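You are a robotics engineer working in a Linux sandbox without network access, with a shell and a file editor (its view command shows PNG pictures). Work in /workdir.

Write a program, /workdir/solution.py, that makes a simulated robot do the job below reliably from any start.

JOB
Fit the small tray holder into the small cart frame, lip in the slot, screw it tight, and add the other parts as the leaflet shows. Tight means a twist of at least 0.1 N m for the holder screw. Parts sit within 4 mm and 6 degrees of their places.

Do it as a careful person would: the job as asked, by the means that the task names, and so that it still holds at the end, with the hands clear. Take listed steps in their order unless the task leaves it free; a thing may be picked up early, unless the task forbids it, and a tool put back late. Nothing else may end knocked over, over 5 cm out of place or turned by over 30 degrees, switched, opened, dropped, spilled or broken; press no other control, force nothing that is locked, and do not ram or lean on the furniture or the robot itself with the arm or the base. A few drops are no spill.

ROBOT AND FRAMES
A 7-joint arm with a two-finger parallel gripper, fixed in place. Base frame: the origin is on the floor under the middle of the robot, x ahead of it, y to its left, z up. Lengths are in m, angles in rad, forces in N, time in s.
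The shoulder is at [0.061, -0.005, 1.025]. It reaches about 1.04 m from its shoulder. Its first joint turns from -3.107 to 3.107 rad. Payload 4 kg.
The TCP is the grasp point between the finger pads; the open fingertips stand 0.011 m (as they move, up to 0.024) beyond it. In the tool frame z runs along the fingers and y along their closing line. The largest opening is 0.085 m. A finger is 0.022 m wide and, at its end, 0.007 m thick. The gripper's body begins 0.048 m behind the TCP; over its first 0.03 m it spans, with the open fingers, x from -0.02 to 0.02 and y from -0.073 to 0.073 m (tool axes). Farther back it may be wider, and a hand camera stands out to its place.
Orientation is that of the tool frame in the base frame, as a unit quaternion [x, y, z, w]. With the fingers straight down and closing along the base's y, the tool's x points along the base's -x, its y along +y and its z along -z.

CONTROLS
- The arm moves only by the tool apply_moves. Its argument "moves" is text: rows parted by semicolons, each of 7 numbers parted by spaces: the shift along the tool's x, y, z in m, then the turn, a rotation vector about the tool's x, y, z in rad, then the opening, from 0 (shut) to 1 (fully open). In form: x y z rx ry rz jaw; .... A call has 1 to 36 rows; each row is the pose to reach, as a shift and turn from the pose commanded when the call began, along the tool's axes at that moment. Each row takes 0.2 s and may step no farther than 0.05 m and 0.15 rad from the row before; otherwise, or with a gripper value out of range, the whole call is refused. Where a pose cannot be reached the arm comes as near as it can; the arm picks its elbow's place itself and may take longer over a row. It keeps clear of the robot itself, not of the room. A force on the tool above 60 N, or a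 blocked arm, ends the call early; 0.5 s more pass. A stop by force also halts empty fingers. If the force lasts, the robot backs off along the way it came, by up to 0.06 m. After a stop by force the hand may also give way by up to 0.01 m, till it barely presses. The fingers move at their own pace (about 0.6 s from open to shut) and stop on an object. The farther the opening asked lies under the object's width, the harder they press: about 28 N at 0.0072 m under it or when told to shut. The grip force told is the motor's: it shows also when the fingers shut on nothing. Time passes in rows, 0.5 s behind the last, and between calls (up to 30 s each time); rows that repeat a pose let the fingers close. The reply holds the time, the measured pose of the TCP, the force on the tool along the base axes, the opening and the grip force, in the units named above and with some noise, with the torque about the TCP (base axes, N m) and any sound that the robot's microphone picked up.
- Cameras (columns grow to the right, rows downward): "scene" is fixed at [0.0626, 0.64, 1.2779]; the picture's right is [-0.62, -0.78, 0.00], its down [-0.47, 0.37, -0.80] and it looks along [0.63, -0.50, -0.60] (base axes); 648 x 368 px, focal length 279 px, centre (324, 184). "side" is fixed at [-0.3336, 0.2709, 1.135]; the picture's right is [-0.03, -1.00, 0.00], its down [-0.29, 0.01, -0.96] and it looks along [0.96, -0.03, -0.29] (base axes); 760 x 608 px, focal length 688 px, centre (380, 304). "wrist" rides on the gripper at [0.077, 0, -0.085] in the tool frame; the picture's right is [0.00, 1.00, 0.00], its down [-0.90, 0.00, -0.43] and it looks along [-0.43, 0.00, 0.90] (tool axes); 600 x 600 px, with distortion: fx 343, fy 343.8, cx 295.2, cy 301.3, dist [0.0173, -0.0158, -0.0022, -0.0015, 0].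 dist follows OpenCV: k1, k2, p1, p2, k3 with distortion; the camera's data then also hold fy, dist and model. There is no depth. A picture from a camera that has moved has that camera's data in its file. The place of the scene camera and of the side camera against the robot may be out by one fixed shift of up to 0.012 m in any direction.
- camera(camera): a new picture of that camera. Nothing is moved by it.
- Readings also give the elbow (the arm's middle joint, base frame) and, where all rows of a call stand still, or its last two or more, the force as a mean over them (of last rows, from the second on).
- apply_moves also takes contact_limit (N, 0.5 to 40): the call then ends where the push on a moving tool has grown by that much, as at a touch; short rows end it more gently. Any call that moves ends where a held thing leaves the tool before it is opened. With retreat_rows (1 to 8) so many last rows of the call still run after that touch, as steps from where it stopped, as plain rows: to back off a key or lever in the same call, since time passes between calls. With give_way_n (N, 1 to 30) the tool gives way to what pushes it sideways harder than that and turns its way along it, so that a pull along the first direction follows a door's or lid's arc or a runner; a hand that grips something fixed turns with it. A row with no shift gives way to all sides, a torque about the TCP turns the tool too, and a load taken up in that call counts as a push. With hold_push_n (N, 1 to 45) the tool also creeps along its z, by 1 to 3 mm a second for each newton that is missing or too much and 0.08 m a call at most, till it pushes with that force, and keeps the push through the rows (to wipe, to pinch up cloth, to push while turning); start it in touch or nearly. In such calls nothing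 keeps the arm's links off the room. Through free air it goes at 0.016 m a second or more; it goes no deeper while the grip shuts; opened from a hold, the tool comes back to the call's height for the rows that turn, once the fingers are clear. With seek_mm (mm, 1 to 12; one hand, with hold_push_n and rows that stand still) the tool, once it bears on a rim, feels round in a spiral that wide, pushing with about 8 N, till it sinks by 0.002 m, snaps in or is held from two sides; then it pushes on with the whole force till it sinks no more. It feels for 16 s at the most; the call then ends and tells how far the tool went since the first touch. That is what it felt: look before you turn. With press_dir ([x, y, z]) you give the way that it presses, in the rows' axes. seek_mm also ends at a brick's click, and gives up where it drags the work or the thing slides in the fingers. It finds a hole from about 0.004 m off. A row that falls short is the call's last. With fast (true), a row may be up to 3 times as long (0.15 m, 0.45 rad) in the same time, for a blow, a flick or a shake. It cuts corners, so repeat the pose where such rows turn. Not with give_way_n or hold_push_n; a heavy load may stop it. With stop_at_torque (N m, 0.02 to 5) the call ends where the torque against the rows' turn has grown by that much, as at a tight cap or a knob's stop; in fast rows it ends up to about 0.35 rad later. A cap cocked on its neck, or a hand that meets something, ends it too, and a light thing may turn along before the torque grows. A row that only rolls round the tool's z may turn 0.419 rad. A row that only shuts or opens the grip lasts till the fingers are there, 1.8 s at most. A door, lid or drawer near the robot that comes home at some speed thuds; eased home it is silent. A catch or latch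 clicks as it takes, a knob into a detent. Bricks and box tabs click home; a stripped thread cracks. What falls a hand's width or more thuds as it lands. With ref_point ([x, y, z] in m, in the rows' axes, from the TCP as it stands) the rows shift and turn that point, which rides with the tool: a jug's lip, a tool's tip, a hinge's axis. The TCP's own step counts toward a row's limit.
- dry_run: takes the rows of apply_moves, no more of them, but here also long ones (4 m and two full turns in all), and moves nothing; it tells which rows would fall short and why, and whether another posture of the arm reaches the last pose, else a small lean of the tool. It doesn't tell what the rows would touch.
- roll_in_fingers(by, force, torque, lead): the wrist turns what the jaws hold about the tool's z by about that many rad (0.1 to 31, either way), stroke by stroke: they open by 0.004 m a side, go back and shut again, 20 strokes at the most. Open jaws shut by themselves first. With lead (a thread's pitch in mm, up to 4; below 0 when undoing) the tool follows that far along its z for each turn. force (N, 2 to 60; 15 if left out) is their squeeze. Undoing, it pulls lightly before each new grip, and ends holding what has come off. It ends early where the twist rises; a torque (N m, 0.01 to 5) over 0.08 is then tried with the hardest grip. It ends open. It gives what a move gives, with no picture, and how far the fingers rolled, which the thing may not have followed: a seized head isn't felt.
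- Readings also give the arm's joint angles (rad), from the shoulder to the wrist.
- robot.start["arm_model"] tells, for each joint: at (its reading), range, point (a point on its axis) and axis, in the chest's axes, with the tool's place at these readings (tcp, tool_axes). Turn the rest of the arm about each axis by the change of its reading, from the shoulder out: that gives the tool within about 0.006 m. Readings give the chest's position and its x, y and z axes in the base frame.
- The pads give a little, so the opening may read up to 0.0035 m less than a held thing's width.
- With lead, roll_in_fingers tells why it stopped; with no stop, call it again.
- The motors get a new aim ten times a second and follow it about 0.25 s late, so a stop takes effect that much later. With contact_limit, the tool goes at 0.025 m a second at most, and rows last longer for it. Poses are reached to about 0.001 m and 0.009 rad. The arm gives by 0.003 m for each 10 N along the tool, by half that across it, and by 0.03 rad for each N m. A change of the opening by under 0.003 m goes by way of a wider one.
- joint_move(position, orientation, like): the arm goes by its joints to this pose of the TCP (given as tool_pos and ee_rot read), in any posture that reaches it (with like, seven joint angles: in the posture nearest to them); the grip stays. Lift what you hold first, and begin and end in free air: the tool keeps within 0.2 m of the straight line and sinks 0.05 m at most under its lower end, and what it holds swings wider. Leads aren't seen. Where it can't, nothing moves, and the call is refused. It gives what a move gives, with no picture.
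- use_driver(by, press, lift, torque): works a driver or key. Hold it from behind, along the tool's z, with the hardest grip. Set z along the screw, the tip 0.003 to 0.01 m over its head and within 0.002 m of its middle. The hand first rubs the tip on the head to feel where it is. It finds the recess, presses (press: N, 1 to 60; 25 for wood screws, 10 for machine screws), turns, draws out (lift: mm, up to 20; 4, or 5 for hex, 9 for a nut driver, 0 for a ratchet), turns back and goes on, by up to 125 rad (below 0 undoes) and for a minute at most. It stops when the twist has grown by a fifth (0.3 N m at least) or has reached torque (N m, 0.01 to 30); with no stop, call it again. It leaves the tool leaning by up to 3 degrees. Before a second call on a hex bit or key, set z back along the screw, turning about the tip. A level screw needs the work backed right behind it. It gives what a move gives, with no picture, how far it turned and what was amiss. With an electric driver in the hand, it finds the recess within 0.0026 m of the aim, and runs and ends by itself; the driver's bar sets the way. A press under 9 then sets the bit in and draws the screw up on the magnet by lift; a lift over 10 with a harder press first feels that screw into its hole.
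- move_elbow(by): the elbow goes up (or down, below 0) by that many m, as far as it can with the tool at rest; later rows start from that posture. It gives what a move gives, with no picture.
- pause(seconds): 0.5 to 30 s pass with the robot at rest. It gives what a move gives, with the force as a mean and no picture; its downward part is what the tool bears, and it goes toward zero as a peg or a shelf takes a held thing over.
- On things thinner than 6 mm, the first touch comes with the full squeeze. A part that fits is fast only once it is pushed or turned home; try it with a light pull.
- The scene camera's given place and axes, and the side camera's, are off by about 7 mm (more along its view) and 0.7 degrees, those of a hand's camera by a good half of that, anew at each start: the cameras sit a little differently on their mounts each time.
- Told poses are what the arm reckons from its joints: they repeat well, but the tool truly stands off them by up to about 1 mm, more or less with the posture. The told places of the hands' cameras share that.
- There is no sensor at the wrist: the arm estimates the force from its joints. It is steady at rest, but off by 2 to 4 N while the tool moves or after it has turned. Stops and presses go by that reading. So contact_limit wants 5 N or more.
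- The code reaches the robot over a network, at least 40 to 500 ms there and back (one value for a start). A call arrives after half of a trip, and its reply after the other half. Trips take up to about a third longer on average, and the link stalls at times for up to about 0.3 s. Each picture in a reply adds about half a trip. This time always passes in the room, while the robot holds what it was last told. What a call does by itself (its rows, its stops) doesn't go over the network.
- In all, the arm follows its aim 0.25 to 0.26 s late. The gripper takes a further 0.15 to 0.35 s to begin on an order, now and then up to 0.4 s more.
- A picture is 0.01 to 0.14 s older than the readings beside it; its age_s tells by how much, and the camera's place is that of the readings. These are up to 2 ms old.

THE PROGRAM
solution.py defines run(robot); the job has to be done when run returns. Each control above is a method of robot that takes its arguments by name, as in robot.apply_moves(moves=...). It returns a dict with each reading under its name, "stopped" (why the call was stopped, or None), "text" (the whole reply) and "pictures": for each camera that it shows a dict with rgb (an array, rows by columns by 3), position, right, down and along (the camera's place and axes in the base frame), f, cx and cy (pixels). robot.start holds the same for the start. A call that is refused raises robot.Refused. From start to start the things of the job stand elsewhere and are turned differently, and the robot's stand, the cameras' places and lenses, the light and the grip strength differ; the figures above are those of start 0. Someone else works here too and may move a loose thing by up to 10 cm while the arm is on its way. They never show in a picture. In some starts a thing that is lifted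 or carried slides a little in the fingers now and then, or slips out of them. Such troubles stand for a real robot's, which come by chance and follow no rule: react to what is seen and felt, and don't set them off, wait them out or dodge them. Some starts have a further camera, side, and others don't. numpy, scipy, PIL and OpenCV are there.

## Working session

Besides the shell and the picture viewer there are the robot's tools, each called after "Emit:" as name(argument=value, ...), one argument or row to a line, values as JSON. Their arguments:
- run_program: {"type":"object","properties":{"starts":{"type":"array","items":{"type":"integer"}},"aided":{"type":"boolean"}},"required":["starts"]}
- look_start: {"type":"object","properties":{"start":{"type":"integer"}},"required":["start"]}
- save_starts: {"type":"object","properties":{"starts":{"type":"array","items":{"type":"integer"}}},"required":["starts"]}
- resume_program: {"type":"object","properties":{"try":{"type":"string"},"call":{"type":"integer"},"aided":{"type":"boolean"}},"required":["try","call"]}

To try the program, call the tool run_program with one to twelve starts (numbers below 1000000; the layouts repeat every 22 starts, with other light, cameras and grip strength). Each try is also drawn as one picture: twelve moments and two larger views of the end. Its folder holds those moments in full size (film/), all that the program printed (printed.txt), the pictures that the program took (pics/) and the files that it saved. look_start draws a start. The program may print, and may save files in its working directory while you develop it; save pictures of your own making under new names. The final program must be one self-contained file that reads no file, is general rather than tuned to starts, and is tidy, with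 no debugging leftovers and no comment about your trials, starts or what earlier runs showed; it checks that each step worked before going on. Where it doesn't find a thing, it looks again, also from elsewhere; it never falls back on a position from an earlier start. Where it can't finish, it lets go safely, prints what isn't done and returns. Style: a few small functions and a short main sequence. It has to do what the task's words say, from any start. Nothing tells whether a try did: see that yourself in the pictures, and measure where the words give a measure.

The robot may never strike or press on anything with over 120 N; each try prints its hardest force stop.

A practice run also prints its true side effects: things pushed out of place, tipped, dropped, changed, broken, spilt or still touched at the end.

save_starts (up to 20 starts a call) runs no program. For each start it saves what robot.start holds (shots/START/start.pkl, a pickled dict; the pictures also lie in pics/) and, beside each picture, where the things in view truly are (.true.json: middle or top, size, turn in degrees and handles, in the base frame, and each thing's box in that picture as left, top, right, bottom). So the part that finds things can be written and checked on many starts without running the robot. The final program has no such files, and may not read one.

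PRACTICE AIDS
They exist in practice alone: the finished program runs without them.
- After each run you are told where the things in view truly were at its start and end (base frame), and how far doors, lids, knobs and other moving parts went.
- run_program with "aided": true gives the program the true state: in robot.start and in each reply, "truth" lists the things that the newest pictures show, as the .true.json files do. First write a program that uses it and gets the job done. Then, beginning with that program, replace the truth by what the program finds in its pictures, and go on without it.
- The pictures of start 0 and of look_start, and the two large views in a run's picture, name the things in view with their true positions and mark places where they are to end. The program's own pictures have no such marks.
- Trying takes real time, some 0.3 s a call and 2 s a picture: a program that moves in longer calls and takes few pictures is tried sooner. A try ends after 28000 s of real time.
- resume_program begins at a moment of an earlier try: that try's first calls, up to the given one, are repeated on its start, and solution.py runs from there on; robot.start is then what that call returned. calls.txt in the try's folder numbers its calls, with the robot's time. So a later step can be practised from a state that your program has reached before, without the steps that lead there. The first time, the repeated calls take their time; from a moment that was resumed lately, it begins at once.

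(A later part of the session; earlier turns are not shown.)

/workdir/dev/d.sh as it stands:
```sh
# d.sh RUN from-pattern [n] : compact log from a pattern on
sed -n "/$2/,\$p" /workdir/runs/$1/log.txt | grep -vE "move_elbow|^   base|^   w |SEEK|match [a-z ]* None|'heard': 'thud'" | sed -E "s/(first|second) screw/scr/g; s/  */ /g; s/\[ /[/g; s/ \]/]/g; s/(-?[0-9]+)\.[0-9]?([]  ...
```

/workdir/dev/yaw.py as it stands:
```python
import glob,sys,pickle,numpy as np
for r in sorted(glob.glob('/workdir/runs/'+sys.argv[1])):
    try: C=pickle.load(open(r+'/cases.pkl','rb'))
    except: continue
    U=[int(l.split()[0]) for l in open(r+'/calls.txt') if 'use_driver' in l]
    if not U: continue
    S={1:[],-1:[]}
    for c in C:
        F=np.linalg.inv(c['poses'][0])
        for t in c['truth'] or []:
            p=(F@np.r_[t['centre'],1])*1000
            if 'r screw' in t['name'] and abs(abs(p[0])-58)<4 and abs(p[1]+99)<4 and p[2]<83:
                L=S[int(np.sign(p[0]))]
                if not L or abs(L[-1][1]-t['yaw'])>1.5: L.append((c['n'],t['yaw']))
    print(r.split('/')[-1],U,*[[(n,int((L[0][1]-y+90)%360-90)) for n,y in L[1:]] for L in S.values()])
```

Emit:
run_program(
  starts=[53,57,58,59,61,62,63,64,65,66,67,68],
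  aided=true,
)

```text
start 53: the program ran to its end; ended at 1643 s after 528 calls; force stops 0; side effects: none; picture: runs/050_start53/film.png
truly, at the start (base frame, m): small tray holder middle [0.395, 0.023, 0.769], turned -90.0 degrees; grease cup middle [0.337, -0.465, 0.755], turned -168.0 degrees; foil insert middle [0.422, -0.684, 0.756], turned -38.0 degrees; small drip tray middle [0.557, -0.435, 0.763], turned -22.0 degrees; drain strainer middle [0.546, 0.238, 0.754], turned -71.0 degrees; holder screw middle [0.5, -0.29, 0.751], turned -144.0 degrees; hose clip middle [0.517, -0.228, 0.757], turned -58.0 degrees
truly, at the end (base frame, m): small tray holder middle [0.476, -0.207, 0.816], turned -90.0 degrees; grease cup middle [0.479, -0.208, 0.776], turned 90.0 degrees; foil insert middle [0.479, -0.207, 0.779], turned -90.0 degrees; small drip tray middle [0.48, -0.207, 0.83], turned -90.0 degrees; drain strainer middle [0.48, -0.207, 0.816], turned -132.0 degrees; holder screw middle [0.38, -0.148, 0.82], turned 146.0 degrees; holder screw middle [0.38, -0.264, 0.82], turned -134.0 degrees; hose clip middle [0.479, -0.312, 0.834], turned 91.0 degrees; grease catcher leaflet middle [0.788, -0.278, 0.873], turned -91.0 degrees
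END calls 528 ['@86 the tray holder is not where it was', '@109 the tray holder left the fingers', '@314 the screwdriver does not go down into its place', '@347 stopped in row 20: the held thing left the tool; the command', '@348 the screwdriver left the fingers', '@495 stopped in row 8: the held thing left the tool; the commande', '@496 the hose clip left the fingers']

start 57: the program ran to its end; ended at 1090 s after 363 calls; force stops 0; side effects: none; picture: runs/050_start57/film.png
truly, at the start (base frame, m): small tray holder middle [0.429, 0.17, 0.769], turned -99.0 degrees; grease cup middle [0.39, -0.352, 0.755], turned 111.0 degrees; foil insert middle [0.388, -0.53, 0.756], turned 151.0 degrees; small drip tray middle [0.628, -0.449, 0.763], turned 37.0 degrees; drain strainer middle [0.696, 0.019, 0.754], turned 121.0 degrees; holder screw middle [0.499, -0.063, 0.751], turned -177.0 degrees; holder screw middle [0.572, 0.08, 0.751], turned 92.0 degrees; hose clip middle [0.683, 0.283, 0.757], turned 109.0 degrees; cross screwdriver middle [0.467, 0.324, 0.755], turned -10.0 degrees
truly, at the end (base frame, m): small tray holder middle [0.527, -0.107, 0.816], turned -90.0 degrees; grease cup middle [0.53, -0.108, 0.776], turned 90.0 degrees; foil insert middle [0.53, -0.108, 0.779], turned 90.0 degrees; small drip tray middle [0.529, -0.106, 0.83], turned -90.0 degrees; drain strainer middle [0.53, -0.105, 0.816], turned 120.0 degrees; holder screw middle [0.43, -0.164, 0.82], turned 20.0 degrees; hose clip middle [0.529, -0.212, 0.834], turned -90.0 degrees; grease catcher leaflet middle [0.854, -0.17, 0.873], turned -90.0 degrees
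END calls 363 ['@272 the drip tray is not where it was']

start 58: the program ran to its end; ended at 1416 s after 467 calls; force stops 0; side effects: gc driver on the floor; picture: runs/050_start58/film.png
truly, at the start (base frame, m): small tray holder middle [0.537, -0.081, 0.769], turned -130.0 degrees; grease cup middle [0.205, -0.356, 0.755], turned 136.0 degrees; foil insert middle [0.134, -0.483, 0.756], turned 138.0 degrees; small drip tray middle [0.315, -0.575, 0.763], turned -92.0 degrees; drain strainer middle [0.476, -0.244, 0.754], turned 157.0 degrees; holder screw middle [0.777, -0.063, 0.751], turned -27.0 degrees; holder screw middle [0.638, -0.358, 0.751], turned -115.0 degrees; hose clip middle [0.703, -0.298, 0.757], turned 130.0 degrees; cross screwdriver middle [0.623, 0.014, 0.755], turned -45.0 degrees
truly, at the end (base frame, m): small tray holder middle [0.438, -0.306, 0.816], turned -135.0 degrees; grease cup middle [0.205, -0.356, 0.755], turned 136.0 degrees; foil insert middle [0.134, -0.483, 0.756], turned 138.0 degrees; small drip tray middle [0.315, -0.575, 0.763], turned -92.0 degrees; holder screw middle [0.411, -0.197, 0.82], turned -38.0 degrees; holder screw middle [0.329, -0.279, 0.823], turned 106.0 degrees; hose clip middle [0.703, -0.298, 0.757], turned 130.0 degrees; grease catcher leaflet middle [0.655, -0.554, 0.873], turned -134.0 degrees; liners carton middle [0.393, -0.883, 0.805], turned -133.0 degrees
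END calls 467 ['@208 the hand met something on its way', '@211 the hand met something on its way', '@213 the screwdriver cannot be put there as it is held', '@324 the screwdriver is not where it was', '@334 the hand cannot get at the screwdriver', '@341 the hand cannot get at the screwdriver', '@350 the hand cannot get at the screwdriver', '@458 the hand cannot get at the screwdriver', '@467 the hand cannot get at the screwdriver', 'CRASH']

start 59: the program ran to its end; ended at 1144 s after 381 calls; force stops 0; side effects: none; picture: runs/050_start59/film.png
truly, at the start (base frame, m): small tray holder middle [0.469, 0.049, 0.769], turned 173.0 degrees; grease cup middle [0.482, -0.392, 0.755], turned -6.0 degrees; foil insert middle [0.388, -0.54, 0.756], turned 134.0 degrees; small drip tray middle [0.66, -0.471, 0.763], turned -6.0 degrees; drain strainer middle [0.729, 0.102, 0.754], turned 90.0 degrees; holder screw middle [0.84, 0.095, 0.751], turned 117.0 degrees; holder screw middle [0.716, -0.228, 0.751], turned -76.0 degrees; hose clip middle [0.565, -0.153, 0.757], turned -179.0 degrees; cross screwdriver middle [0.554, 0.255, 0.755], turned -11.0 degrees
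truly, at the end (base frame, m): small tray holder middle [0.527, -0.206, 0.816], turned -90.0 degrees; grease cup middle [0.531, -0.206, 0.776], turned -90.0 degrees; foil insert middle [0.53, -0.207, 0.779], turned 90.0 degrees; small drip tray middle [0.531, -0.207, 0.83], turned -90.0 degrees; drain strainer middle [0.531, -0.207, 0.816], turned 56.0 degrees; holder screw middle [0.43, -0.264, 0.82], turned 23.0 degrees; holder screw middle [0.43, -0.148, 0.82], turned -121.0 degrees; hose clip middle [0.529, -0.312, 0.834], turned 91.0 degrees
END calls 381 ['@239 the screwdriver does not go down into its place']

start 61: the program ran to its end; ended at 1533 s after 524 calls; force stops 0; side effects: none; picture: runs/050_start61/film.png
truly, at the start (base frame, m): small tray holder middle [0.397, 0.139, 0.769], turned -1.0 degrees; grease cup middle [0.57, -0.071, 0.755], turned -92.0 degrees; foil insert middle [0.455, -0.615, 0.756], turned 16.0 degrees; small drip tray middle [0.484, -0.403, 0.763], turned 19.0 degrees; drain strainer middle [0.529, 0.188, 0.754], turned 147.0 degrees; holder screw middle [0.742, 0.153, 0.751], turned 74.0 degrees; holder screw middle [0.685, 0.232, 0.751], turned -101.0 degrees; hose clip middle [0.704, -0.027, 0.757], turned 152.0 degrees; cross screwdriver middle [0.546, 0.34, 0.755], turned -6.0 degrees
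truly, at the end (base frame, m): small tray holder middle [0.526, -0.106, 0.816], turned -91.0 degrees; grease cup middle [0.53, -0.106, 0.776], turned -90.0 degrees; foil insert middle [0.53, -0.106, 0.779], turned -91.0 degrees; small drip tray middle [0.531, -0.106, 0.83], turned -91.0 degrees; drain strainer middle [0.531, -0.106, 0.816], turned 118.0 degrees; holder screw middle [0.43, -0.164, 0.82], turned 7.0 degrees; holder screw middle [0.43, -0.048, 0.82], turned -173.0 degrees; hose clip middle [0.529, -0.212, 0.834], turned 90.0 degrees; grease catcher leaflet middle [0.861, -0.164, 0.873], turned -91.0 degrees
END calls 524 ['@202 the screwdriver does not go down into its place', '@242 the screwdriver left the fingers', '@246 the hand cannot get at the screwdriver', '@252 the hand cannot get at the screwdriver', '@261 the hand cannot get at the screwdriver', '@454 stopped in row 8: the held thing left the tool; the commande', '@455 the drip tray left the fingers']

start 62: the program ran to its end; ended at 1432 s after 494 calls; force stops 0; side effects: gc liner broken; picture: runs/050_start62/film.png
truly, at the start (base frame, m): small tray holder middle [0.374, 0.126, 0.769], turned -92.0 degrees; grease cup middle [0.42, -0.349, 0.755], turned 50.0 degrees; foil insert middle [0.342, -0.561, 0.756], turned -19.0 degrees; small drip tray middle [0.593, -0.429, 0.763], turned 1.0 degrees; drain strainer middle [0.527, -0.171, 0.754], turned -127.0 degrees; holder screw middle [0.509, -0.077, 0.751], turned -101.0 degrees; holder screw middle [0.512, 0.162, 0.751], turned 15.0 degrees; hose clip middle [0.398, -0.014, 0.757], turned -146.0 degrees; grease catcher leaflet middle [0.788, -0.115, 0.873], turned -90.0 degrees; cross screwdriver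 middle [0.465, 0.269, 0.755], turned 2.0 degrees
truly, at the end (base frame, m): small tray holder middle [0.477, -0.156, 0.816], turned -90.0 degrees; grease cup middle [0.482, -0.157, 0.776], turned 90.0 degrees; foil insert middle [0.481, -0.156, 0.779], turned -90.0 degrees; small drip tray middle [0.481, -0.155, 0.83], turned -90.0 degrees; drain strainer middle [0.482, -0.155, 0.816], turned -123.0 degrees; holder screw middle [0.38, -0.214, 0.82], turned -88.0 degrees; holder screw middle [0.38, -0.098, 0.82], turned -65.0 degrees; hose clip middle [0.479, -0.262, 0.834], turned -90.0 degrees; grease catcher leaflet middle [0.788, -0.115, 0.873], turned -90.0 degrees
END calls 494 ['@266 the screwdriver does not go down into its place', '@465 the hose clip does not sit as it should']

start 63: the program ran to its end; ended at 1770 s after 563 calls; force stops 0; side effects: gc liner broken; picture: runs/050_start63/film.png
truly, at the start (base frame, m): small tray holder middle [0.496, -0.002, 0.769], turned -88.0 degrees; grease cup middle [0.506, -0.491, 0.755], turned 138.0 degrees; foil insert middle [0.446, -0.701, 0.756], turned 54.0 degrees; small drip tray middle [0.719, -0.601, 0.763], turned -116.0 degrees; drain strainer middle [0.595, -0.236, 0.754], turned 122.0 degrees; holder screw middle [0.63, 0.032, 0.751], turned 68.0 degrees; holder screw middle [0.741, 0.052, 0.751], turned -90.0 degrees; hose clip middle [0.743, 0.093, 0.749], turned 177.0 degrees; cross screwdriver middle [0.629, 0.188, 0.755], turned -1.0 degrees
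truly, at the end (base frame, m): small tray holder middle [0.577, -0.256, 0.816], turned -90.0 degrees; grease cup middle [0.58, -0.257, 0.776], turned 90.0 degrees; foil insert middle [0.44, -0.694, 0.741], turned 83.0 degrees; small drip tray middle [0.719, -0.601, 0.763], turned -116.0 degrees; drain strainer middle [0.679, -0.05, 0.761], turned 123.0 degrees; holder screw middle [0.48, -0.198, 0.82], turned -20.0 degrees; holder screw middle [0.48, -0.314, 0.82], turned -159.0 degrees; hose clip middle [0.743, 0.093, 0.749], turned 177.0 degrees
END calls 563 ['@45 the fingers missed the strainer', '@329 the foil insert does not sit as it should', '@443 the foil insert is not to be seen', '@562 the foil insert is not to be seen']

start 64: the program ran to its end; ended at 1373 s after 435 calls; force stops 0; side effects: none; picture: runs/050_start64/film.png
truly, at the start (base frame, m): small tray holder middle [0.271, 0.383, 0.769], turned -45.0 degrees; grease cup middle [0.412, 0.107, 0.755], turned -117.0 degrees; foil insert middle [0.753, -0.137, 0.756], turned -151.0 degrees; small drip tray middle [0.724, 0.091, 0.763], turned 55.0 degrees; drain strainer middle [0.579, 0.232, 0.754], turned 56.0 degrees; holder screw middle [0.602, 0.376, 0.751], turned -148.0 degrees; holder screw middle [0.571, 0.165, 0.751], turned -9.0 degrees; hose clip middle [0.282, 0.163, 0.757], turned -39.0 degrees
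truly, at the end (base frame, m): small tray holder middle [0.518, 0.227, 0.816], turned -45.0 degrees; grease cup middle [0.521, 0.228, 0.776], turned -45.0 degrees; foil insert middle [0.522, 0.229, 0.779], turned 135.0 degrees; small drip tray middle [0.521, 0.23, 0.83], turned -45.0 degrees; drain strainer middle [0.521, 0.23, 0.816], turned 51.0 degrees; holder screw middle [0.409, 0.199, 0.82], turned -172.0 degrees; holder screw middle [0.491, 0.117, 0.82], turned -12.0 degrees; hose clip middle [0.595, 0.153, 0.834], turned -44.0 degrees
END calls 435 []

start 65: the program ran to its end; ended at 1527 s after 534 calls; force stops 0; side effects: none; picture: runs/050_start65/film.png
truly, at the start (base frame, m): small tray holder middle [0.341, 0.302, 0.769], turned -58.0 degrees; grease cup middle [0.618, -0.072, 0.755], turned 112.0 degrees; foil insert middle [0.704, -0.195, 0.756], turned -27.0 degrees; small drip tray middle [0.857, -0.039, 0.763], turned -121.0 degrees; drain strainer middle [0.657, 0.118, 0.754], turned -23.0 degrees; holder screw middle [0.497, 0.499, 0.751], turned -37.0 degrees; holder screw middle [0.524, 0.567, 0.751], turned -84.0 degrees; hose clip middle [0.585, 0.432, 0.757], turned -92.0 degrees
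truly, at the end (base frame, m): small tray holder middle [0.589, 0.156, 0.816], turned -45.0 degrees; grease cup middle [0.591, 0.157, 0.776], turned 135.0 degrees; foil insert middle [0.592, 0.158, 0.779], turned -45.0 degrees; small drip tray middle [0.592, 0.159, 0.83], turned -45.0 degrees; drain strainer middle [0.592, 0.159, 0.816], turned 36.0 degrees; holder screw middle [0.48, 0.128, 0.82], turned -129.0 degrees; holder screw middle [0.562, 0.046, 0.82], turned 167.0 degrees; hose clip middle [0.65, 0.289, 0.755], turned -147.0 degrees; grease catcher leaflet middle [0.831, 0.381, 0.873], turned -43.0 degrees
END calls 534 ['@47 stopped in row 8: the held thing left the tool; the commande', '@48 the strainer left the fingers', '@242 the screwdriver sits askew in the fingers', '@268 the screwdriver does not go down into its place', '@270 the screwdriver cannot be put there as it is held', '@283 the screwdriver is not where it was', '@512 stopped in row 7: the held thing left the tool; the commande', '@513 the hose clip left the fingers', '@532 stopped in row 14: the held thing left the tool; the command', '@533 the hose clip left the fingers', 'CRASH']

start 66: the program ran to its end; ended at 1238 s after 347 calls; force stops 0; side effects: none; picture: runs/050_start66/film.png
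truly, at the start (base frame, m): small tray holder middle [0.283, 0.402, 0.769], turned -38.0 degrees; grease cup middle [0.605, 0.047, 0.755], turned 130.0 degrees; foil insert middle [0.787, -0.012, 0.756], turned 98.0 degrees; small drip tray middle [0.756, 0.229, 0.763], turned 154.0 degrees; drain strainer middle [0.521, 0.264, 0.754], turned -140.0 degrees; holder screw middle [0.598, 0.487, 0.751], turned 141.0 degrees; holder screw middle [0.592, 0.34, 0.751], turned -101.0 degrees; hose clip middle [0.468, 0.613, 0.757], turned 4.0 degrees
truly, at the end (base frame, m): small tray holder middle [0.518, 0.298, 0.816], turned -46.0 degrees; grease cup middle [0.605, 0.047, 0.755], turned 130.0 degrees; foil insert middle [0.787, -0.012, 0.756], turned 98.0 degrees; small drip tray middle [0.756, 0.229, 0.763], turned 154.0 degrees; drain strainer middle [0.444, 0.516, 0.761], turned -123.0 degrees; holder screw middle [0.409, 0.27, 0.82], turned 97.0 degrees; holder screw middle [0.491, 0.188, 0.82], turned -147.0 degrees; hose clip middle [0.468, 0.613, 0.757], turned 4.0 degrees; cross screwdriver middle [0.595, 0.217, 0.842], turned -56.0 degrees; grease catcher leaflet middle [0.743, 0.545, 0.873], turned -45.0 degrees
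END calls 347 ['@42 the strainer is not where it was', '@96 stopped in row 8: the held thing left the tool; the commande', '@97 the tray holder left the fingers', '@213 the screwdriver left the fingers', '@281 the screwdriver left the fingers', '@288 the screwdriver is not where it was', '@334 the screwdriver cannot be put back', '@340 the screwdriver cannot be put back', '@347 the screwdriver cannot be put back', 'CRASH']

start 67: the program ran to its end; ended at 1264 s after 315 calls; force stops 0; side effects: none; picture: runs/050_start67/film.png
truly, at the start (base frame, m): small tray holder middle [0.482, 0.229, 0.769], turned 92.0 degrees; grease cup middle [0.456, -0.266, 0.755], turned 25.0 degrees; foil insert middle [0.507, -0.518, 0.756], turned 20.0 degrees; small drip tray middle [0.725, -0.398, 0.763], turned -104.0 degrees; drain strainer middle [0.675, 0.372, 0.754], turned -57.0 degrees; holder screw middle [0.631, 0.014, 0.751], turned -120.0 degrees; hose clip middle [0.652, -0.021, 0.757], turned -89.0 degrees
truly, at the end (base frame, m): small tray holder middle [0.577, -0.056, 0.816], turned -90.0 degrees; grease cup middle [0.456, -0.266, 0.755], turned 25.0 degrees; foil insert middle [0.507, -0.518, 0.756], turned 20.0 degrees; small drip tray middle [0.725, -0.398, 0.763], turned -104.0 degrees; drain strainer middle [0.675, 0.372, 0.754], turned -57.0 degrees; holder screw middle [0.48, -0.114, 0.82], turned -2.0 degrees; holder screw middle [0.48, 0.002, 0.82], turned 80.0 degrees; hose clip middle [0.679, 0.201, 0.762], turned -61.0 degrees; cross screwdriver middle [0.585, -0.159, 0.842], turned -10.0 degrees
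END calls 315 ['@266 the screwdriver cannot be put back', '@272 the screwdriver cannot be put back', '@279 the screwdriver cannot be put back', '@286 the screwdriver cannot be put back', '@293 the screwdriver cannot be put back', '@300 the screwdriver cannot be put back', '@307 the screwdriver cannot be put back', '@314 the screwdriver cannot be put back']

start 68: the program ran to its end; ended at 1344 s after 480 calls; force stops 0; side effects: gc liner broken; picture: runs/050_start68/film.png
truly, at the start (base frame, m): small tray holder middle [0.331, 0.285, 0.769], turned -41.0 degrees; grease cup middle [0.521, 0.148, 0.755], turned 139.0 degrees; foil insert middle [0.802, -0.247, 0.756], turned -121.0 degrees; small drip tray middle [0.779, -0.035, 0.763], turned -48.0 degrees; drain strainer middle [0.655, 0.148, 0.754], turned 74.0 degrees; holder screw middle [0.506, 0.255, 0.751], turned 135.0 degrees; holder screw middle [0.514, 0.289, 0.751], turned -80.0 degrees; hose clip middle [0.417, 0.392, 0.749], turned 66.0 degrees
truly, at the end (base frame, m): small tray holder middle [0.589, 0.156, 0.816], turned -45.0 degrees; grease cup middle [0.592, 0.157, 0.776], turned -45.0 degrees; foil insert middle [0.604, 0.146, 0.779], turned 135.0 degrees; small drip tray middle [0.592, 0.158, 0.83], turned -45.0 degrees; drain strainer middle [0.593, 0.158, 0.816], turned 98.0 degrees; holder screw middle [0.48, 0.128, 0.82], turned -118.0 degrees; holder screw middle [0.562, 0.046, 0.82], turned -69.0 degrees; hose clip middle [0.666, 0.082, 0.834], turned 135.0 degrees
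END calls 480 []
```

```bash
cd /workdir; cat /tmp/ev.out | cut -c1-160 | head -30; for s in 62 63 68 57; do echo "-- $s"; sed -n '/lay in the foil/,/== lay on/p' runs/050_start$s/log.txt | grep -v "match foil insert None\|move_elbow" | head -14 | cut -c1-200; done
```

```text
47_13@63 screw ok2 t80/80 0.85/0.21 4s; 47_16@62 screw ok2 t80/75 0.83/0.20 4s; 47_17@102 e cup ok1 t0/0 0.98/0.75 1s; 47_17@174 screw ok0 t5/0 0.89/0.40 5s; 47
48_16@80 screw MISS ([-341, 113, 18], 81) None None 9s
48_16@113 older ok1 t0/0 0.89/0.54 3s; 48_16@281 e cup ok1 t0/0 0.90/0.40 1s; 48_16@322 nsert MISS ([144, 3, 56], 75) None None 17s
48_18@85 ainer ok2 t126/127 0.93/0.64 10s; 48_18@139 screw ok2 t0/0 0.91/0.37 7s; 48_18@234 older ok1 t24/25 0.88/0.30 35s; 48_19@127 screw MISS ([-71, -95, 91]
48_19@277 screw ok2 t80/80 0.93/0.36 7s; 48_19@393 river ok4 t86/101 0.93/0.30 14s; 48_19@468 nsert ok2 t0/0 0.71/0.60 9s; 48_19@546  tray ok2 t0/0 0.94/0.40 2s
48_3@218 screw MISS None [-376  272    4] t80 0.92/0.40 5s
48_3@339 river MISS None [-452   36   11] t86 0.96/0.47 2s
48_3@499  tray MISS None [246  35  23] t0 0.96/0.53 2s
48_3@611  clip ok1 t89/90 0.89/0.57 9s; 48_7@103 ainer ok2 t1/0 0.95/0.53 4s; 48_7@188 older ok1 t0/0 0.89/0.40 2s; 48_7@228 screw ok1 t80/80 0.87/0.26 6s; 48_7
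49_45@487 nsert MISS ([448, 5, 16], 0) None None 13s
49_46@104 e cup ok1 t0/0 0.98/0.75 1s; 49_47@90  clip ok2 t0/0 0.93/0.65 10s; 49_47@311 river ok4 t86/0 0.96/0.47 2s; 49_48@112  clip ok2 t0/0 0.91/0.68 11s; 49
47_17@77 e cup ok1 t0/0 0.98/0.74 1s; 47_17@145 screw ok0 t4/0 0.84/0.40 5s; 47_17@216 river ok3 t86/173 0.95/0.46 1s; 47_17@402  tray ok2 t0/0 0.77/0.40 24s; 4
48_16@303 nsert ok1 t0/0 0.87/0.50 1s; 48_18@63 ainer ok2 t126/127 0.97/0.56 9s; 48_18@113 ainer ok2 t126/127 0.75/0.68 9s; 48_18@210 older ok1 t0/0 0.90/0.53 4
48_19@312 river ok3 t86/101 0.78/0.42 18s; 48_19@429 e cup ok1 t0/0 0.92/0.74 2s; 48_19@520  tray ok2 t0/0 0.92/0.59 3s; 48_19@587  clip ok1 t89/90 0.78/0.59 12
48_3@293 screw MISS None [-414   47    4] t80 0.91/0.31 5s
48_3@455 e cup MISS None [ 1 -1 35] t0 0.93/0.40 1s
48_3@559 ainer MISS None [ -12 -169   14] t0 0.97/0.56 6s
48_7@61 screw ok1 t0/0 0.93/0.40 5s; 48_7@143  clip ok2 t1/0 0.94/0.56 9s; 48_7@211 screw MISS ([-56, -91, 90], 73) [-52 -85  77] t23 0.73/0.30 8s
48_7@276 river ok3 t86/157 0.98/0.47 2s; 48_7@382 river ok3 t86/173 0.97/0.46 2s; 48_7@453 nsert ok2 t0/0 0.93/0.61 1s; 48_7@521  tray ok2 t3/3 0.93/0.30 20s; 4
49_45@432 nsert MISS ([443, 3, 16], 0) [-11  91  35] t57 1.00/0.30 12s
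49_46@77 e cup ok0 t0/0 0.92/0.68 1s; 49_46@124 older ok1 t18/18 0.88/0.30 28s; 49_47@225 river ok4 t86/0 0.96/0.47 2s; 49_47@388  tray ok1 t0/0 0.96/0.53 2s; 4
49_56@197 river ok4 t86/0 0.98/0.45 2s; 
-- 62
== lay in the foil insert @359 t=1116 cpu=52
  @359 pick foil insert [ 404.8 -137.    -0. ] y71 t0.0 roll/lean [44.  0.  0.] w 77
   @362 confirm foil insert 0.99 moved [ 0.1 -0.4  0.   0.   0.  -0. ] [ 405.2 -137.    -0. ] y71 t0.0 TRUE d[-0.8 -0.7 -0.5] t0
   w 76.3 f 1.0
   @369 hold foil insert w76.3 ['0.99', '0.99', '0.72', '0.74', '0.74', '0.99', '0.58', '0.70', '0.30', '0.46'] [-0.5  0.2 -0.4 -0.2  0.5  0. ] TRUE d[-0.  -0.8  0.8] t0
  @369 over [ 0.2  1.1 21.7] y-0 t0.0 roll/lean [-70.   0.   0.]
   @371 hold foil insert w76.3 ['0.99', '0.99', '0.65', '0.75', '0.99', '0.99', '0.47', '0.77', '0.33', '0.62'] [-0.  -0.3 -0.1 -0.  -0.2 -0.1] TRUE d[-0.6 -0.7  0.3] t1
   base 0.73 [-0.   0.1]
    @374 apply_moves [-0.5  1.2 65.6] [1.4, 0.9, 2.1] 0.0738 {'stopped': 'stopped in row 2: the force on the tool changed by as much a'}
   release at [ 0.1  1.1 24.2] y-0 t0.3
   @377 confirm foil insert 0.73 moved [-0.1 -1.7  0.   0.   0.   0. ] [ 0.  -0.5 21.7] y-0 t0.0 TRUE d[-0.5  2.2  0.8] t0
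== lay on the drip tray @378 t=1153 cpu=53
-- 63
== lay in the foil insert @313 t=1094 cpu=50
  @313 pick foil insert [ 444.7 -132.8    0. ] y144 t0.0 roll/lean [22.  0. 20.] w 6
   @316 confirm foil insert 0.97 moved [-0.2  0.3  0.   0.   0.   0.1] [ 444.7 -133.1    0. ] y144 t0.0 TRUE d[ 0.   0.  -0.5] t0
   w 4.8 f 36.4
   release at [ 445.3 -132.6    1.3] y174 t0.3
   @328 confirm foil insert 0.04 moved [-0.6  5.8  0.   0.   0.   1.2] [ 444.7 -132.8    0. ] y174 t0.0 TRUE d[ -7.   -6.3 -15.5] t83
  @329 FAULT the foil insert does not sit as it should 
  @443 FAULT the foil insert is not to be seen 
  @443 SEEK foil insert [ 444.7 -132.8    0. ] y174 t0.0
  @562 FAULT the foil insert is not to be seen 
  @562 SEEK foil insert [ 444.7 -132.8    0. ] y174 t0.0
Stopped: the foil insert is not to be seen. Not done: lay in the foil insert, lay on the drip tray, put in the strainer, push in the hose clip.
END calls 563 cpu 94 ['@45 the fingers missed the strainer', '@329 the foil insert does not sit as it should', '@443 the foil insert is not to be seen', '@562 the foil insert is not to be seen']
-- 68
== lay in the foil insert @355 t=1105 cpu=64
  @355 pick foil insert [ 435.3 -136.8    0. ] y104 t0.0 roll/lean [-10.  -0.  10.] w 6
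   @359 confirm foil insert 0.95 moved [-0.4  0.1  0.   0.   0.   0.2] [ 435.3 -137.2    0. ] y104 t0.0 TRUE d[-0.8 -0.1 -0.5] t0
   w 6.0 f 7.1
   release at [ 436.3 -136.5    1.7] y74 t0.2
   @369 confirm foil insert 0.58 moved [ 1.   0.1 -0.   0.   0.   1.1] [ 435.5 -135.9    0. ] y75 t0.0 TRUE d[-0.9 -0.   0.5] t1
   match foil insert [ 430.7 -151.8    0. ] y75 t0.0 0.62/0.50 alt [ 699.1 -121.1    0. ] y-135 t0.0 0.01/0.48 TRUE d[ 3.8 15.9  0.5] t1
   match foil insert [ 430.7 -151.8    0. ] y75 t0.0 0.62/0.50 alt [ 699.1 -121.1    0. ] y-135 t0.0 0.01/0.48 TRUE d[ 3.8 15.9  0.5] t1
  @378 SEEK foil insert [ 430.7 -151.8    0. ] y75 t0.0
  @378 pick foil insert [ 430.7 -151.8    0. ] y75 t0.0 roll/lean [49.  0. 20.] w 77
   @383 confirm foil insert 0.66 moved [-0.4 -0.5  0.   0.   0.  -0.1] [ 431.1 -152.3    0. ] y75 t0.0 TRUE d[ 3.4 16.4  0.5] t1
   w 76.4 f 1.0
   @391 hold foil insert w76.4 ['0.66', '0.66', '0.68', '0.66', '0.67', '0.67', '0.41', '0.51', '0.48', '0.48'] [-0.6  0.3 -0.1  0.2  1.7  0.3] TRUE d[17.2  0.1  0.6] t1
  @391 over [ 0.2  0.6 21.7] y0 t0.0 roll/lean [-63.  -0.  22.]
-- 57
== lay in the foil insert @249 t=870 cpu=40
  @249 pick foil insert [ 423.9 -139.7    0. ] y61 t0.0 roll/lean [29. -0.  0.] w 77
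   @252 confirm foil insert 0.96 moved [-0.1 -0.3  0.   0.   0.   0.2] [ 424.1 -139.9    0. ] y61 t0.0 TRUE d[ 0.2  0.7 -0.5] t0
   w 76.4 f 1.0
   @259 hold foil insert w76.4 ['0.99', '0.99', '0.72', '0.70', '0.99', '0.99', '0.73', '0.71', '0.25', '0.40'] [-0.8 -0.  -0.3 -0.3  0.9  0. ] TRUE d[0.1 0.4 0.1] t0
  @259 over [ 1.4  1.4 21.7] y0 t0.0 roll/lean [-78.   0.   1.]
   @261 hold foil insert w76.4 ['1.00', '1.00', '0.71', '0.71', '1.00', '1.00', '0.75', '0.74', '0.27', '0.51'] [-0.2 -0.   0.3 -0.  -0.2  0. ] TRUE d[0.5 0.4 0.7] t1
   base 0.72 [-0.1  0. ]
   release at [ 1.   1.9 23.2] y0 t0.3
   @268 confirm foil insert 0.91 moved [ 0.5  0.1  0.   0.   0.  -0.1] [ 1.8  1.6 21.7] y-0 t0.0 TRUE d[ 0.1 -0.   0.8] t0
== lay on the drip tray @269 t=906 cpu=41
```

```bash
cd /workdir; for s in 59 62 53; do echo "-- $s"; grep -n -B26 "FAULT the screwdriver does not go down" runs/050_start$s/log.txt | grep -v "base\|move_elbow" | head -9 | cut -c1-230;  done; echo; sh dev/d.sh 050_start59 'FAULT the screwdriver does not' 14 200
```

```text
-- 59
98-   @202 hold screwdriver w32.8 ['0.95', '0.94', '0.94', '0.94', '0.93', '0.94', '0.36', '0.34', '0.30', '0.43'] [ 1.1  3.4  0.1  0.8 -0.4  3.4] TRUE d[ 2.1  4.  -0.1] t87
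99-   @204 hold screwdriver w32.8 ['0.89', '0.90', '0.91', '0.89', '0.46', '0.90', '0.40', '0.38', '0.28', '0.40'] [ 0.3 -0.7  0.6 -0.1 -0.1  1.6] TRUE d[ 2.6  3.6 -0.7] t87
101-    @206 use_driver [  53.6 -104.6  267.8] [-0.9, 3.1, 1.6] 0.0328 {'stopped': 'the twist has grown', 'turned': 1.99}
102-   @211 hold screwdriver w32.8 ['0.93', '0.95', '0.95', '0.94', '0.41', '0.96', '0.39', '0.42', '0.29', '0.41'] [ 6.5 -2.4 -0.4 -1.  -2.3  0.1] TRUE d[ 2.   3.5 -0.3] t90
103-   @213 hold screwdriver w32.8 ['0.89', '0.89', '0.89', '0.88', '0.50', '0.91', '0.43', '0.39', '0.29', '0.44'] [ 1.  -0.2  0.9  0.1 -0.4  0.4] TRUE d[ 1.8  4.1 -0.8] t87
105-    @215 use_driver [-59.1 -99.3 268. ] [1.2, 0.4, 1.6] 0.0328 {'stopped': 'the twist has grown', 'turned': 0.332}
106-   @219 hold screwdriver w32.8 ['0.84', '0.86', '0.81', '0.81', '0.53', '0.68', '0.52', '0.30', '0.32', '0.47'] [ 1.6 -2.6 -0.8 -0.7 -0.4 -1. ] TRUE d[ 3.2 -2.3  0.5] t87
107-  @219 over [105.8  -0.7   0. ] y150 t0.0 roll/lean [-91.  -1.   4.]
108-   @221 hold screwdriver w32.8 ['0.83', '0.83', '0.85', '0.84', '0.47', '0.72', '0.39', '0.46', '0.33', '0.46'] [ 0.6 -0.7 -0.4 -0.2 -0.  -0.3] TRUE d[ 3.3 -2.1  0.1] t87
-- 62
116-   @230 hold screwdriver w31.8 ['0.91', '0.91', '0.91', '0.91', '0.77', '0.93', '0.41', '0.42', '0.30', '0.48'] [ 0.1  2.4 -0.2  0.7 -0.3 -1.1] TRUE d[2.1 2.9 0.1] t87
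117-   @232 hold screwdriver w31.8 ['0.92', '0.91', '0.91', '0.92', '0.79', '0.89', '0.46', '0.36', '0.30', '0.47'] [ 0.1 -0.1  0.5 -0.   0.   0.5] TRUE d[ 2.3  2.9 -0.1] t87
119-    @234 use_driver [  56.  -101.1  267.7] [-2.2, 1.0, 0.7] 0.0318 {'stopped': 'the twist has grown', 'turned': 0.611}
120-   @239 hold screwdriver w31.8 ['0.87', '0.87', '0.88', '0.87', '0.68', '0.88', '0.39', '0.40', '0.30', '0.45'] [ 0.4 -0.9 -0.4 -0.2 -0.2 -0.3] TRUE d[1.5 2.8 0.6] t87
121-   @241 hold screwdriver w31.8 ['0.90', '0.90', '0.89', '0.91', '0.45', '0.90', '0.46', '0.42', '0.33', '0.37'] [ 0.9  0.3  0.1  0.  -0.4  0.2] TRUE d[2.2 2.6 0.5] t87
123-    @243 use_driver [-59.7 -99.7 267.8] [-0.5, 5.5, -1.1] 0.0318 {'stopped': 'the twist has grown', 'turned': 1.868}
124-   @246 hold screwdriver w31.8 ['0.88', '0.86', '0.87', '0.88', '0.55', '0.64', '0.47', '0.40', '0.36', '0.47'] [ 0.9 -1.6 -0.3 -0.3 -0.2  1.4] TRUE d[ 2.8 -2.7  0.5] t87
125-  @246 over [106.1  -0.4   0. ] y150 t0.0 roll/lean [-89.   0.   1.]
126-   @248 hold screwdriver w31.8 ['0.77', '0.75', '0.74', '0.77', '0.47', '0.60', '0.40', '0.36', '0.40', '0.43'] [ 0.4 -0.7  0.8 -0.2 -0.2  0. ] TRUE d[ 2.5 -2.8  0. ] t87
-- 53
148-   @276 hold screwdriver w32.0 ['0.94', '0.95', '0.94', '0.94', '0.72', '0.95', '0.34', '0.32', '0.28', '0.38'] [ 2.  -0.9  0.4 -0.3 -0.6  0.7] TRUE d[3.7 4.3 0.2] t87
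149-   @278 hold screwdriver w32.0 ['0.87', '0.93', '0.87', '0.88', '0.78', '0.88', '0.38', '0.32', '0.36', '0.39'] [-0.5  0.1 -0.1  0.   0.1  0.1] TRUE d[ 3.3  3.7 -0.2] t87
151-    @280 use_driver [ 58.3 -97.5 267.6] [2.3, 1.0, 2.1] 0.032 {'stopped': 'the twist has grown', 'turned': 0.349}
152-   @286 hold screwdriver w32.0 ['0.86', '0.86', '0.86', '0.86', '0.66', '0.88', '0.44', '0.33', '0.26', '0.45'] [ 0.5  0.2  0.4  0.1 -0.2 -0.2] TRUE d[ 3.4  3.7 -0.7] t87
153-   @288 hold screwdriver w32.0 ['0.87', '0.89', '0.87', '0.87', '0.75', '0.88', '0.47', '0.34', '0.27', '0.41'] [-0.5  0.1  0.1  0.   0.1 -0.3] TRUE d[ 2.7  4.2 -0.2] t87
155-    @291 use_driver [-59.6 -99.6 267.5] [0.8, 0.5, 1.7] 0.032 {'stopped': 'the twist has grown', 'turned': 0.297}
156-   @294 hold screwdriver w32.0 ['0.83', '0.84', '0.84', '0.84', '0.51', '0.51', '0.42', '0.39', '0.30', '0.43'] [ 0.2  1.3 -0.6  0.2  0.   0.8] TRUE d[ 4.9 -1.8 -0.5] t87
157-  @294 over [106.1  -0.2   0. ] y150 t0.0 roll/lean [-85.   0.   0.]
158-   @296 hold screwdriver w32.0 ['0.89', '0.89', '0.90', '0.89', '0.47', '0.46', '0.41', '0.34', '0.28', '0.41'] [ 0.3 -0.8 -0.2 -0.2 -0.2  1.1] TRUE d[ 4.4 -1.9  0. ] t87

 @239 FAULT the screwdriver does not go down into its place 
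 @240 hold screwdriver w32 [0.78, 0.77, 0.79, 0.78, 0.53, 0.46, 0.25, 0.52, 0.26, 0.56] [-0 0 -0 0 0 -0] TRUE d[3 -2 -0] t87
 @243 hold screwdriver w32 [0.86, 0.86, 0.88, 0.86, 0.51, 0.47, 0.44, 0.44, 0.36, 0.67] [0 0 0 -0 -0 -0] TRUE d[3 -2 0] t88
 @243 over [107 2 -0] y155 t1 [-85 -0 4]
 @245 hold screwdriver w32 [0.87, 0.88, 0.89, 0.89, 0.52, 0.45, 0.38, 0.45, 0.30, 0.50] [-0 -0 0 -0 -0 0] TRUE d[3 -1 -0] t88
 release at [106 2 0] y155 t1.3
 @251 confirm screwdriver 0.83 [107 0 -0] y154 t0 TRUE d[3 -1 -0] t88
 match screwdriver [108 2 -0] y155 t1 0.65/0.40 alt [-169 -248 4] y-2 t86 0.31/0.31 TRUE d[2 -2 -0] t88
 match screwdriver [108 2 -0] y155 t1 0.65/0.40 alt [-169 -248 4] y-2 t86 0.31/0.31 TRUE d[2 -2 -0] t88
== put the screwdriver back @259 t=880 cpu=56
 @259 pick screwdriver [108 2 -0] y155 t1 [-80 1 -56] w 33
 @265 confirm screwdriver 0.85 [112 -2 0] y153 t1 TRUE d[1 -0 -0] t88
 @274 hold screwdriver w32 [0.79, 0.97, 0.79, 0.97, 0.79, 0.74, 0.79, 0.71, 0.79, 0.59] [7 0 0 0 -2 -0] TRUE d[-0 2 4] t9
 @274 over [-438 122 4] y-102 t86 [-43 -0 34]
```

```bash
cd /workdir; for s in 59 62 53 61; do echo "-- $s"; grep -B17 "FAULT the screwdriver does not go down" runs/050_start$s/log.txt | grep  "apply_moves" | awk 'NR%2==0' | cut -c1-70;  done; python dev/yaw.py '050*' | cut -c1-150; grep -h "release at \[10" runs/050*/log.txt | cut -c14- | tr '\n' ' '
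```

```text
-- 59
    @224 apply_moves [105.8  -0.4 258.7] [1.0, 0.4, 0.0] 0.0328 {'stop
    @229 apply_moves [106.4   0.3 259. ] [0.8, 0.5, -0.1] 0.0328 {'sto
    @234 apply_moves [101.7   3.7 264.7] [-0.2, -0.3, 0.2] 0.0328 {'st
    @239 apply_moves [108.7  -2.8 264.7] [-0.1, 0.1, 0.0] 0.0328 {'sto
-- 62
    @251 apply_moves [104.2  -0.8 258.8] [1.7, -0.2, -0.5] 0.0318 {'st
    @256 apply_moves [105.1   0.2 258.5] [-0.2, -0.4, 0.9] 0.0318 {'st
    @261 apply_moves [100.6   2.  264.5] [-0.7, 0.7, -0.4] 0.0318 {'st
    @266 apply_moves [107.8  -2.9 264.7] [0.5, -0.2, -0.1] 0.0318 {'st
-- 53
    @299 apply_moves [106.7  -0.2 258.6] [0.2, -0.3, -0.3] 0.032 {'sto
    @304 apply_moves [106.5  -0.2 258.4] [0.6, 0.5, 0.1] 0.032 {'stopp
    @309 apply_moves [103.3   2.5 261.8] [0.4, -1.2, -0.2] 0.032 {'sto
    @314 apply_moves [109.4  -2.1 261.8] [0.6, 1.7, 1.2] 0.032 {'stopp
-- 61
    @187 apply_moves [116.4   5.3 244.6] [0.2, 0.8, 0.1] 0.0336 {'stop
    @192 apply_moves [115.4   5.  244.6] [0.6, 0.4, 0.8] 0.0336 {'stop
    @197 apply_moves [112.2   2.5 250.8] [-0.2, -0.1, 0.4] 0.0333 {'st
    @202 apply_moves [119.8   6.9 244.3] [-1.3, 0.3, -1.2] 0.0333 {'st
050_start53 [280, 291] [(286, 37)] [(294, 37)]
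050_start57 [184, 191] [(187, 35)] [(195, 40)]
050_start58 [197, 206] [] []
050_start59 [206, 215] [(211, 50)] [(219, 41)]
050_start61 [364, 372] [(368, 37)] [(375, 36)]
050_start62 [234, 243] [(239, 41)] [(246, 43)]
050_start63 [225, 232] [(228, 40)] [(236, 41)]
050_start64 [236, 244] [(239, 40)] [(249, 39)]
050_start65 [231, 240, 359] [(235, 45)] [(242, 8), (362, 42)]
050_start66 [311, 319] [(315, 39)] [(323, 35)]
050_start67 [237, 246, 252] [(242, 35)] [(248, 6), (257, 41)]
050_start68 [262, 270] [(265, 36)] [(274, 41)]
 [105.5  -0.4   0.3] y150 t0.2  [106.9  -0.4   0.3] y154 t1.4  [106.5   0.1  76.7] y-180 t0.3  [105.4   1.2   0.9] y-60 t0.2  [105.5  -0.4   0.9] y-60 t0.3  [105.6   0.6  74.2] y-180 t0.5  [106.5   2.7   1. ] y-90 t0.2  [105.8   0.7   0.3] y150 t0.0  [106.4   2.3   0.3] y155 t1.3  [107.2   0.   77.2] y0 t0.1  [107.6   1.3   0.7] y-150 t0.5  [106.7  -1.6   0.8] y-150 t0.2  [107.   -0.4  77.7] y0 t0.3  [106.2   0.2  -0.2] y150 t0.2  [108.5  -1.5   0.1] y157 t2.3  [105.4  -0.4  76.1] y180 t0.4  [105.6   0.7   0.6] y150 t0.2  [105.9  -2.2   0.1] y150 t0.7  [107.1  -0.2   0.1] y-30 t0.3  [106.1   0.4   0.4] y-30 t0.2  [105.6   0.   74.6] y0 t0.3  [106.6  -0.2   0.7] y150 t0.1  [105.3   0.8  -0.1] y150 t0.3  [105.3  -0.6   1.2] y150 t0.2  [105.5   0.6  -0.4] y-180 t0.1  [107.6   0.2  -0.5] y-120 t0.1  [104.8  -0.3   0.2] y-60 t0.2  [106.2  -1.2   0.5] y-60 t0.2  [105.7   0.4   0.7] y150 t0.1  [106.4  -1.6   1.2] y150 t0.2  [105.9  -0.8  74.2] y0 t0.6 
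```

```bash
cd /workdir; grep -B19 -A12 "FAULT the screwdriver does not go down" runs/050_start59/log.txt | grep  "apply_moves\|release\|over" | cut -c1-110; echo; for f in runs/049*/log.txt runs/050*/log.txt; do echo $f $(awk '/use_driver/{u=1} /== put the screwdriver/{u=0} u&&/apply_moves/{print}' $f | sed -E 's/.*apply_moves \[ *([-0-9.]+) +([-0-9.]+) +([-0-9.]+) *\].*row ([0-9]+).*/\1,\2,\3r\4/' | head -5); done | cut -c6-150
```

```text
  @219 over [105.8  -0.7   0. ] y150 t0.0 roll/lean [-91.  -1.   4.]
    @223 apply_moves [105.5  -0.3 258.7] [0.1, 0.0, 0.1] 0.0328 {'stopped': 'stopped in row 11: the force on t
    @224 apply_moves [105.8  -0.4 258.7] [1.0, 0.4, 0.0] 0.0328 {'stopped': 'stopped in row 5: the force on th
    @228 apply_moves [106.2   0.4 259. ] [0.1, 0.0, 0.6] 0.0328 {'stopped': 'stopped in row 12: the force on t
    @229 apply_moves [106.4   0.3 259. ] [0.8, 0.5, -0.1] 0.0328 {'stopped': 'stopped in row 5: the force on t
    @233 apply_moves [101.8   3.9 264.7] [0.3, 0.4, 0.5] 0.0328 {'stopped': 'stopped in row 8: the force on th
    @234 apply_moves [101.7   3.7 264.7] [-0.2, -0.3, 0.2] 0.0328 {'stopped': 'stopped in row 5: the force on 
    @238 apply_moves [108.8  -2.6 264.7] [-1.0, -0.1, -0.2] 0.0328 {'stopped': 'stopped in row 8: the force on
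    @239 apply_moves [108.7  -2.8 264.7] [-0.1, 0.1, 0.0] 0.0328 {'stopped': 'stopped in row 5: the force on t
  @243 over [107.4   2.   -0. ] y155 t1.1 roll/lean [-85.  -0.   4.]
   release at [106.4   2.3   0.3] y155 t1.3

049_start44/log.txt
049_start45/log.txt 106.,-1.2,257.9r10
049_start46/log.txt
049_start47/log.txt
049_start48/log.txt
049_start49/log.txt
049_start50/log.txt
049_start51/log.txt
049_start52/log.txt
049_start54/log.txt
049_start55/log.txt
049_start56/log.txt 105.7,0.5,257.9r10
050_start53/log.txt 106.7,-0.2,258.6r11 106.7,-0.2,258.6r4 106.5,-0.1,258.4r11 106.5,-0.2,258.4r5 103.6,2.2,261.8r12
050_start57/log.txt 106.1,-0.5,258.9r11 106.1,-0.4,258.9r4
050_start58/log.txt 52.7,-107.,275.5r13 52.6,-106.5,275.5r3 51.6,-107.1,311.5r2 @218 apply_moves [ 51.9 -186.3 322.6] [2.1, 1.4, -1.6] 0.0848 {'h
050_start59/log.txt 105.5,-0.3,258.7r11 105.8,-0.4,258.7r5 106.2,0.4,259.r12 106.4,0.3,259.r5 101.8,3.9,264.7r8
050_start61/log.txt
050_start62/log.txt 104.,-0.9,258.8r10 104.2,-0.8,258.8r4 105.,0.,258.5r12 105.1,0.2,258.5r4 100.6,2.1,264.5r8
050_start63/log.txt
050_start64/log.txt 104.8,-1.5,258.9r11 104.8,-1.5,258.9r4
050_start65/log.txt 108.4,-3.6,258.9r11 108.,-4.,258.9r5 108.3,-3.9,258.8r12 108.,-4.2,258.8r5 104.7,-1.6,264.9r8
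050_start66/log.txt
050_start67/log.txt
050_start68/log.txt
```

```bash
cd /workdir; grep -A16 "@19[0-4] hold" runs/050_start58/log.txt | grep -v base | head -22 | sed -E "s/\['0[^]]*\]//" | cut -c1-210; sh dev/d.sh 050_start58 '@2[2-9].* pick screwdriver' 14 150
```

```text
   @193 hold screwdriver w32.1  [ 1.3 -0.5 -0.2 -0.3 -0.3  0.4] TRUE d[-0.   4.5  0.5] t87
   @195 hold screwdriver w32.1  [-2.1 -0.5  0.1 -0.1  0.7  0.1] TRUE d[0.6 4.6 0.6] t87
    @197 use_driver [ 58.3 -98.9 275.8] [-5.9, 0.3, 4.8] 0.0321 {'stopped': 'the bit has found no recess', 'turned': 0.0}
   @200 hold screwdriver w32.1  [-1.4  0.9 -0.3  0.3  0.1 -2.9] TRUE d[ 0.5 -1.8 -4.3] t87
   @203 hold screwdriver w32.1  [-0.  -0.5 -2.7 -0.2  0.1 -1. ] TRUE d[ 0.3  3.1 -4.3] t88
    @206 use_driver [  55.4 -102.7  282.2] [-2.4, -2.7, 5.6] 0.0321 {'stopped': 'the bit has found no recess', 'turned': 0.0}
  @208 FAULT the hand met something on its way 
   @209 hold screwdriver w32.1  [ 3.6  2.  -4.1  0.5 -1.1  3.4] TRUE d[ 2.3 -1.2 -1. ] t87
  @211 FAULT the hand met something on its way 
   @212 hold screwdriver w32.1  [ 0.4  0.3 -0.1  0.1 -0.2  1.3] TRUE d[ 2.4 -1.2 -1.3] t87
  @213 FAULT the screwdriver cannot be put there as it is held 
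    @214 apply_moves [  52.7 -107.   275.5] [-2.5, -1.3, -0.8] 0.0321 {'stopped': 'stopped in row 13: the force on the tool changed by as much '}
    @215 apply_moves [  52.6 -106.5  275.5] [-0.5, 1.2, 0.2] 0.0321 {'stopped': 'stopped in row 3: the force on the tool changed by as much a'}
    @217 apply_moves [  51.6 -107.1  311.5] [0.0, 0.8, 0.5] 0.0848 {'out of reach, approached as far as the arm can': 'row 2 (row 2: joint 6, 7 at its end (1 is at the shoulder); short by 0.019 m and 0.0 rad)',
    @218 apply_moves [  51.9 -186.3  322.6] [2.1, 1.4, -1.6] 0.0848 {'heard': 'thud'}
```

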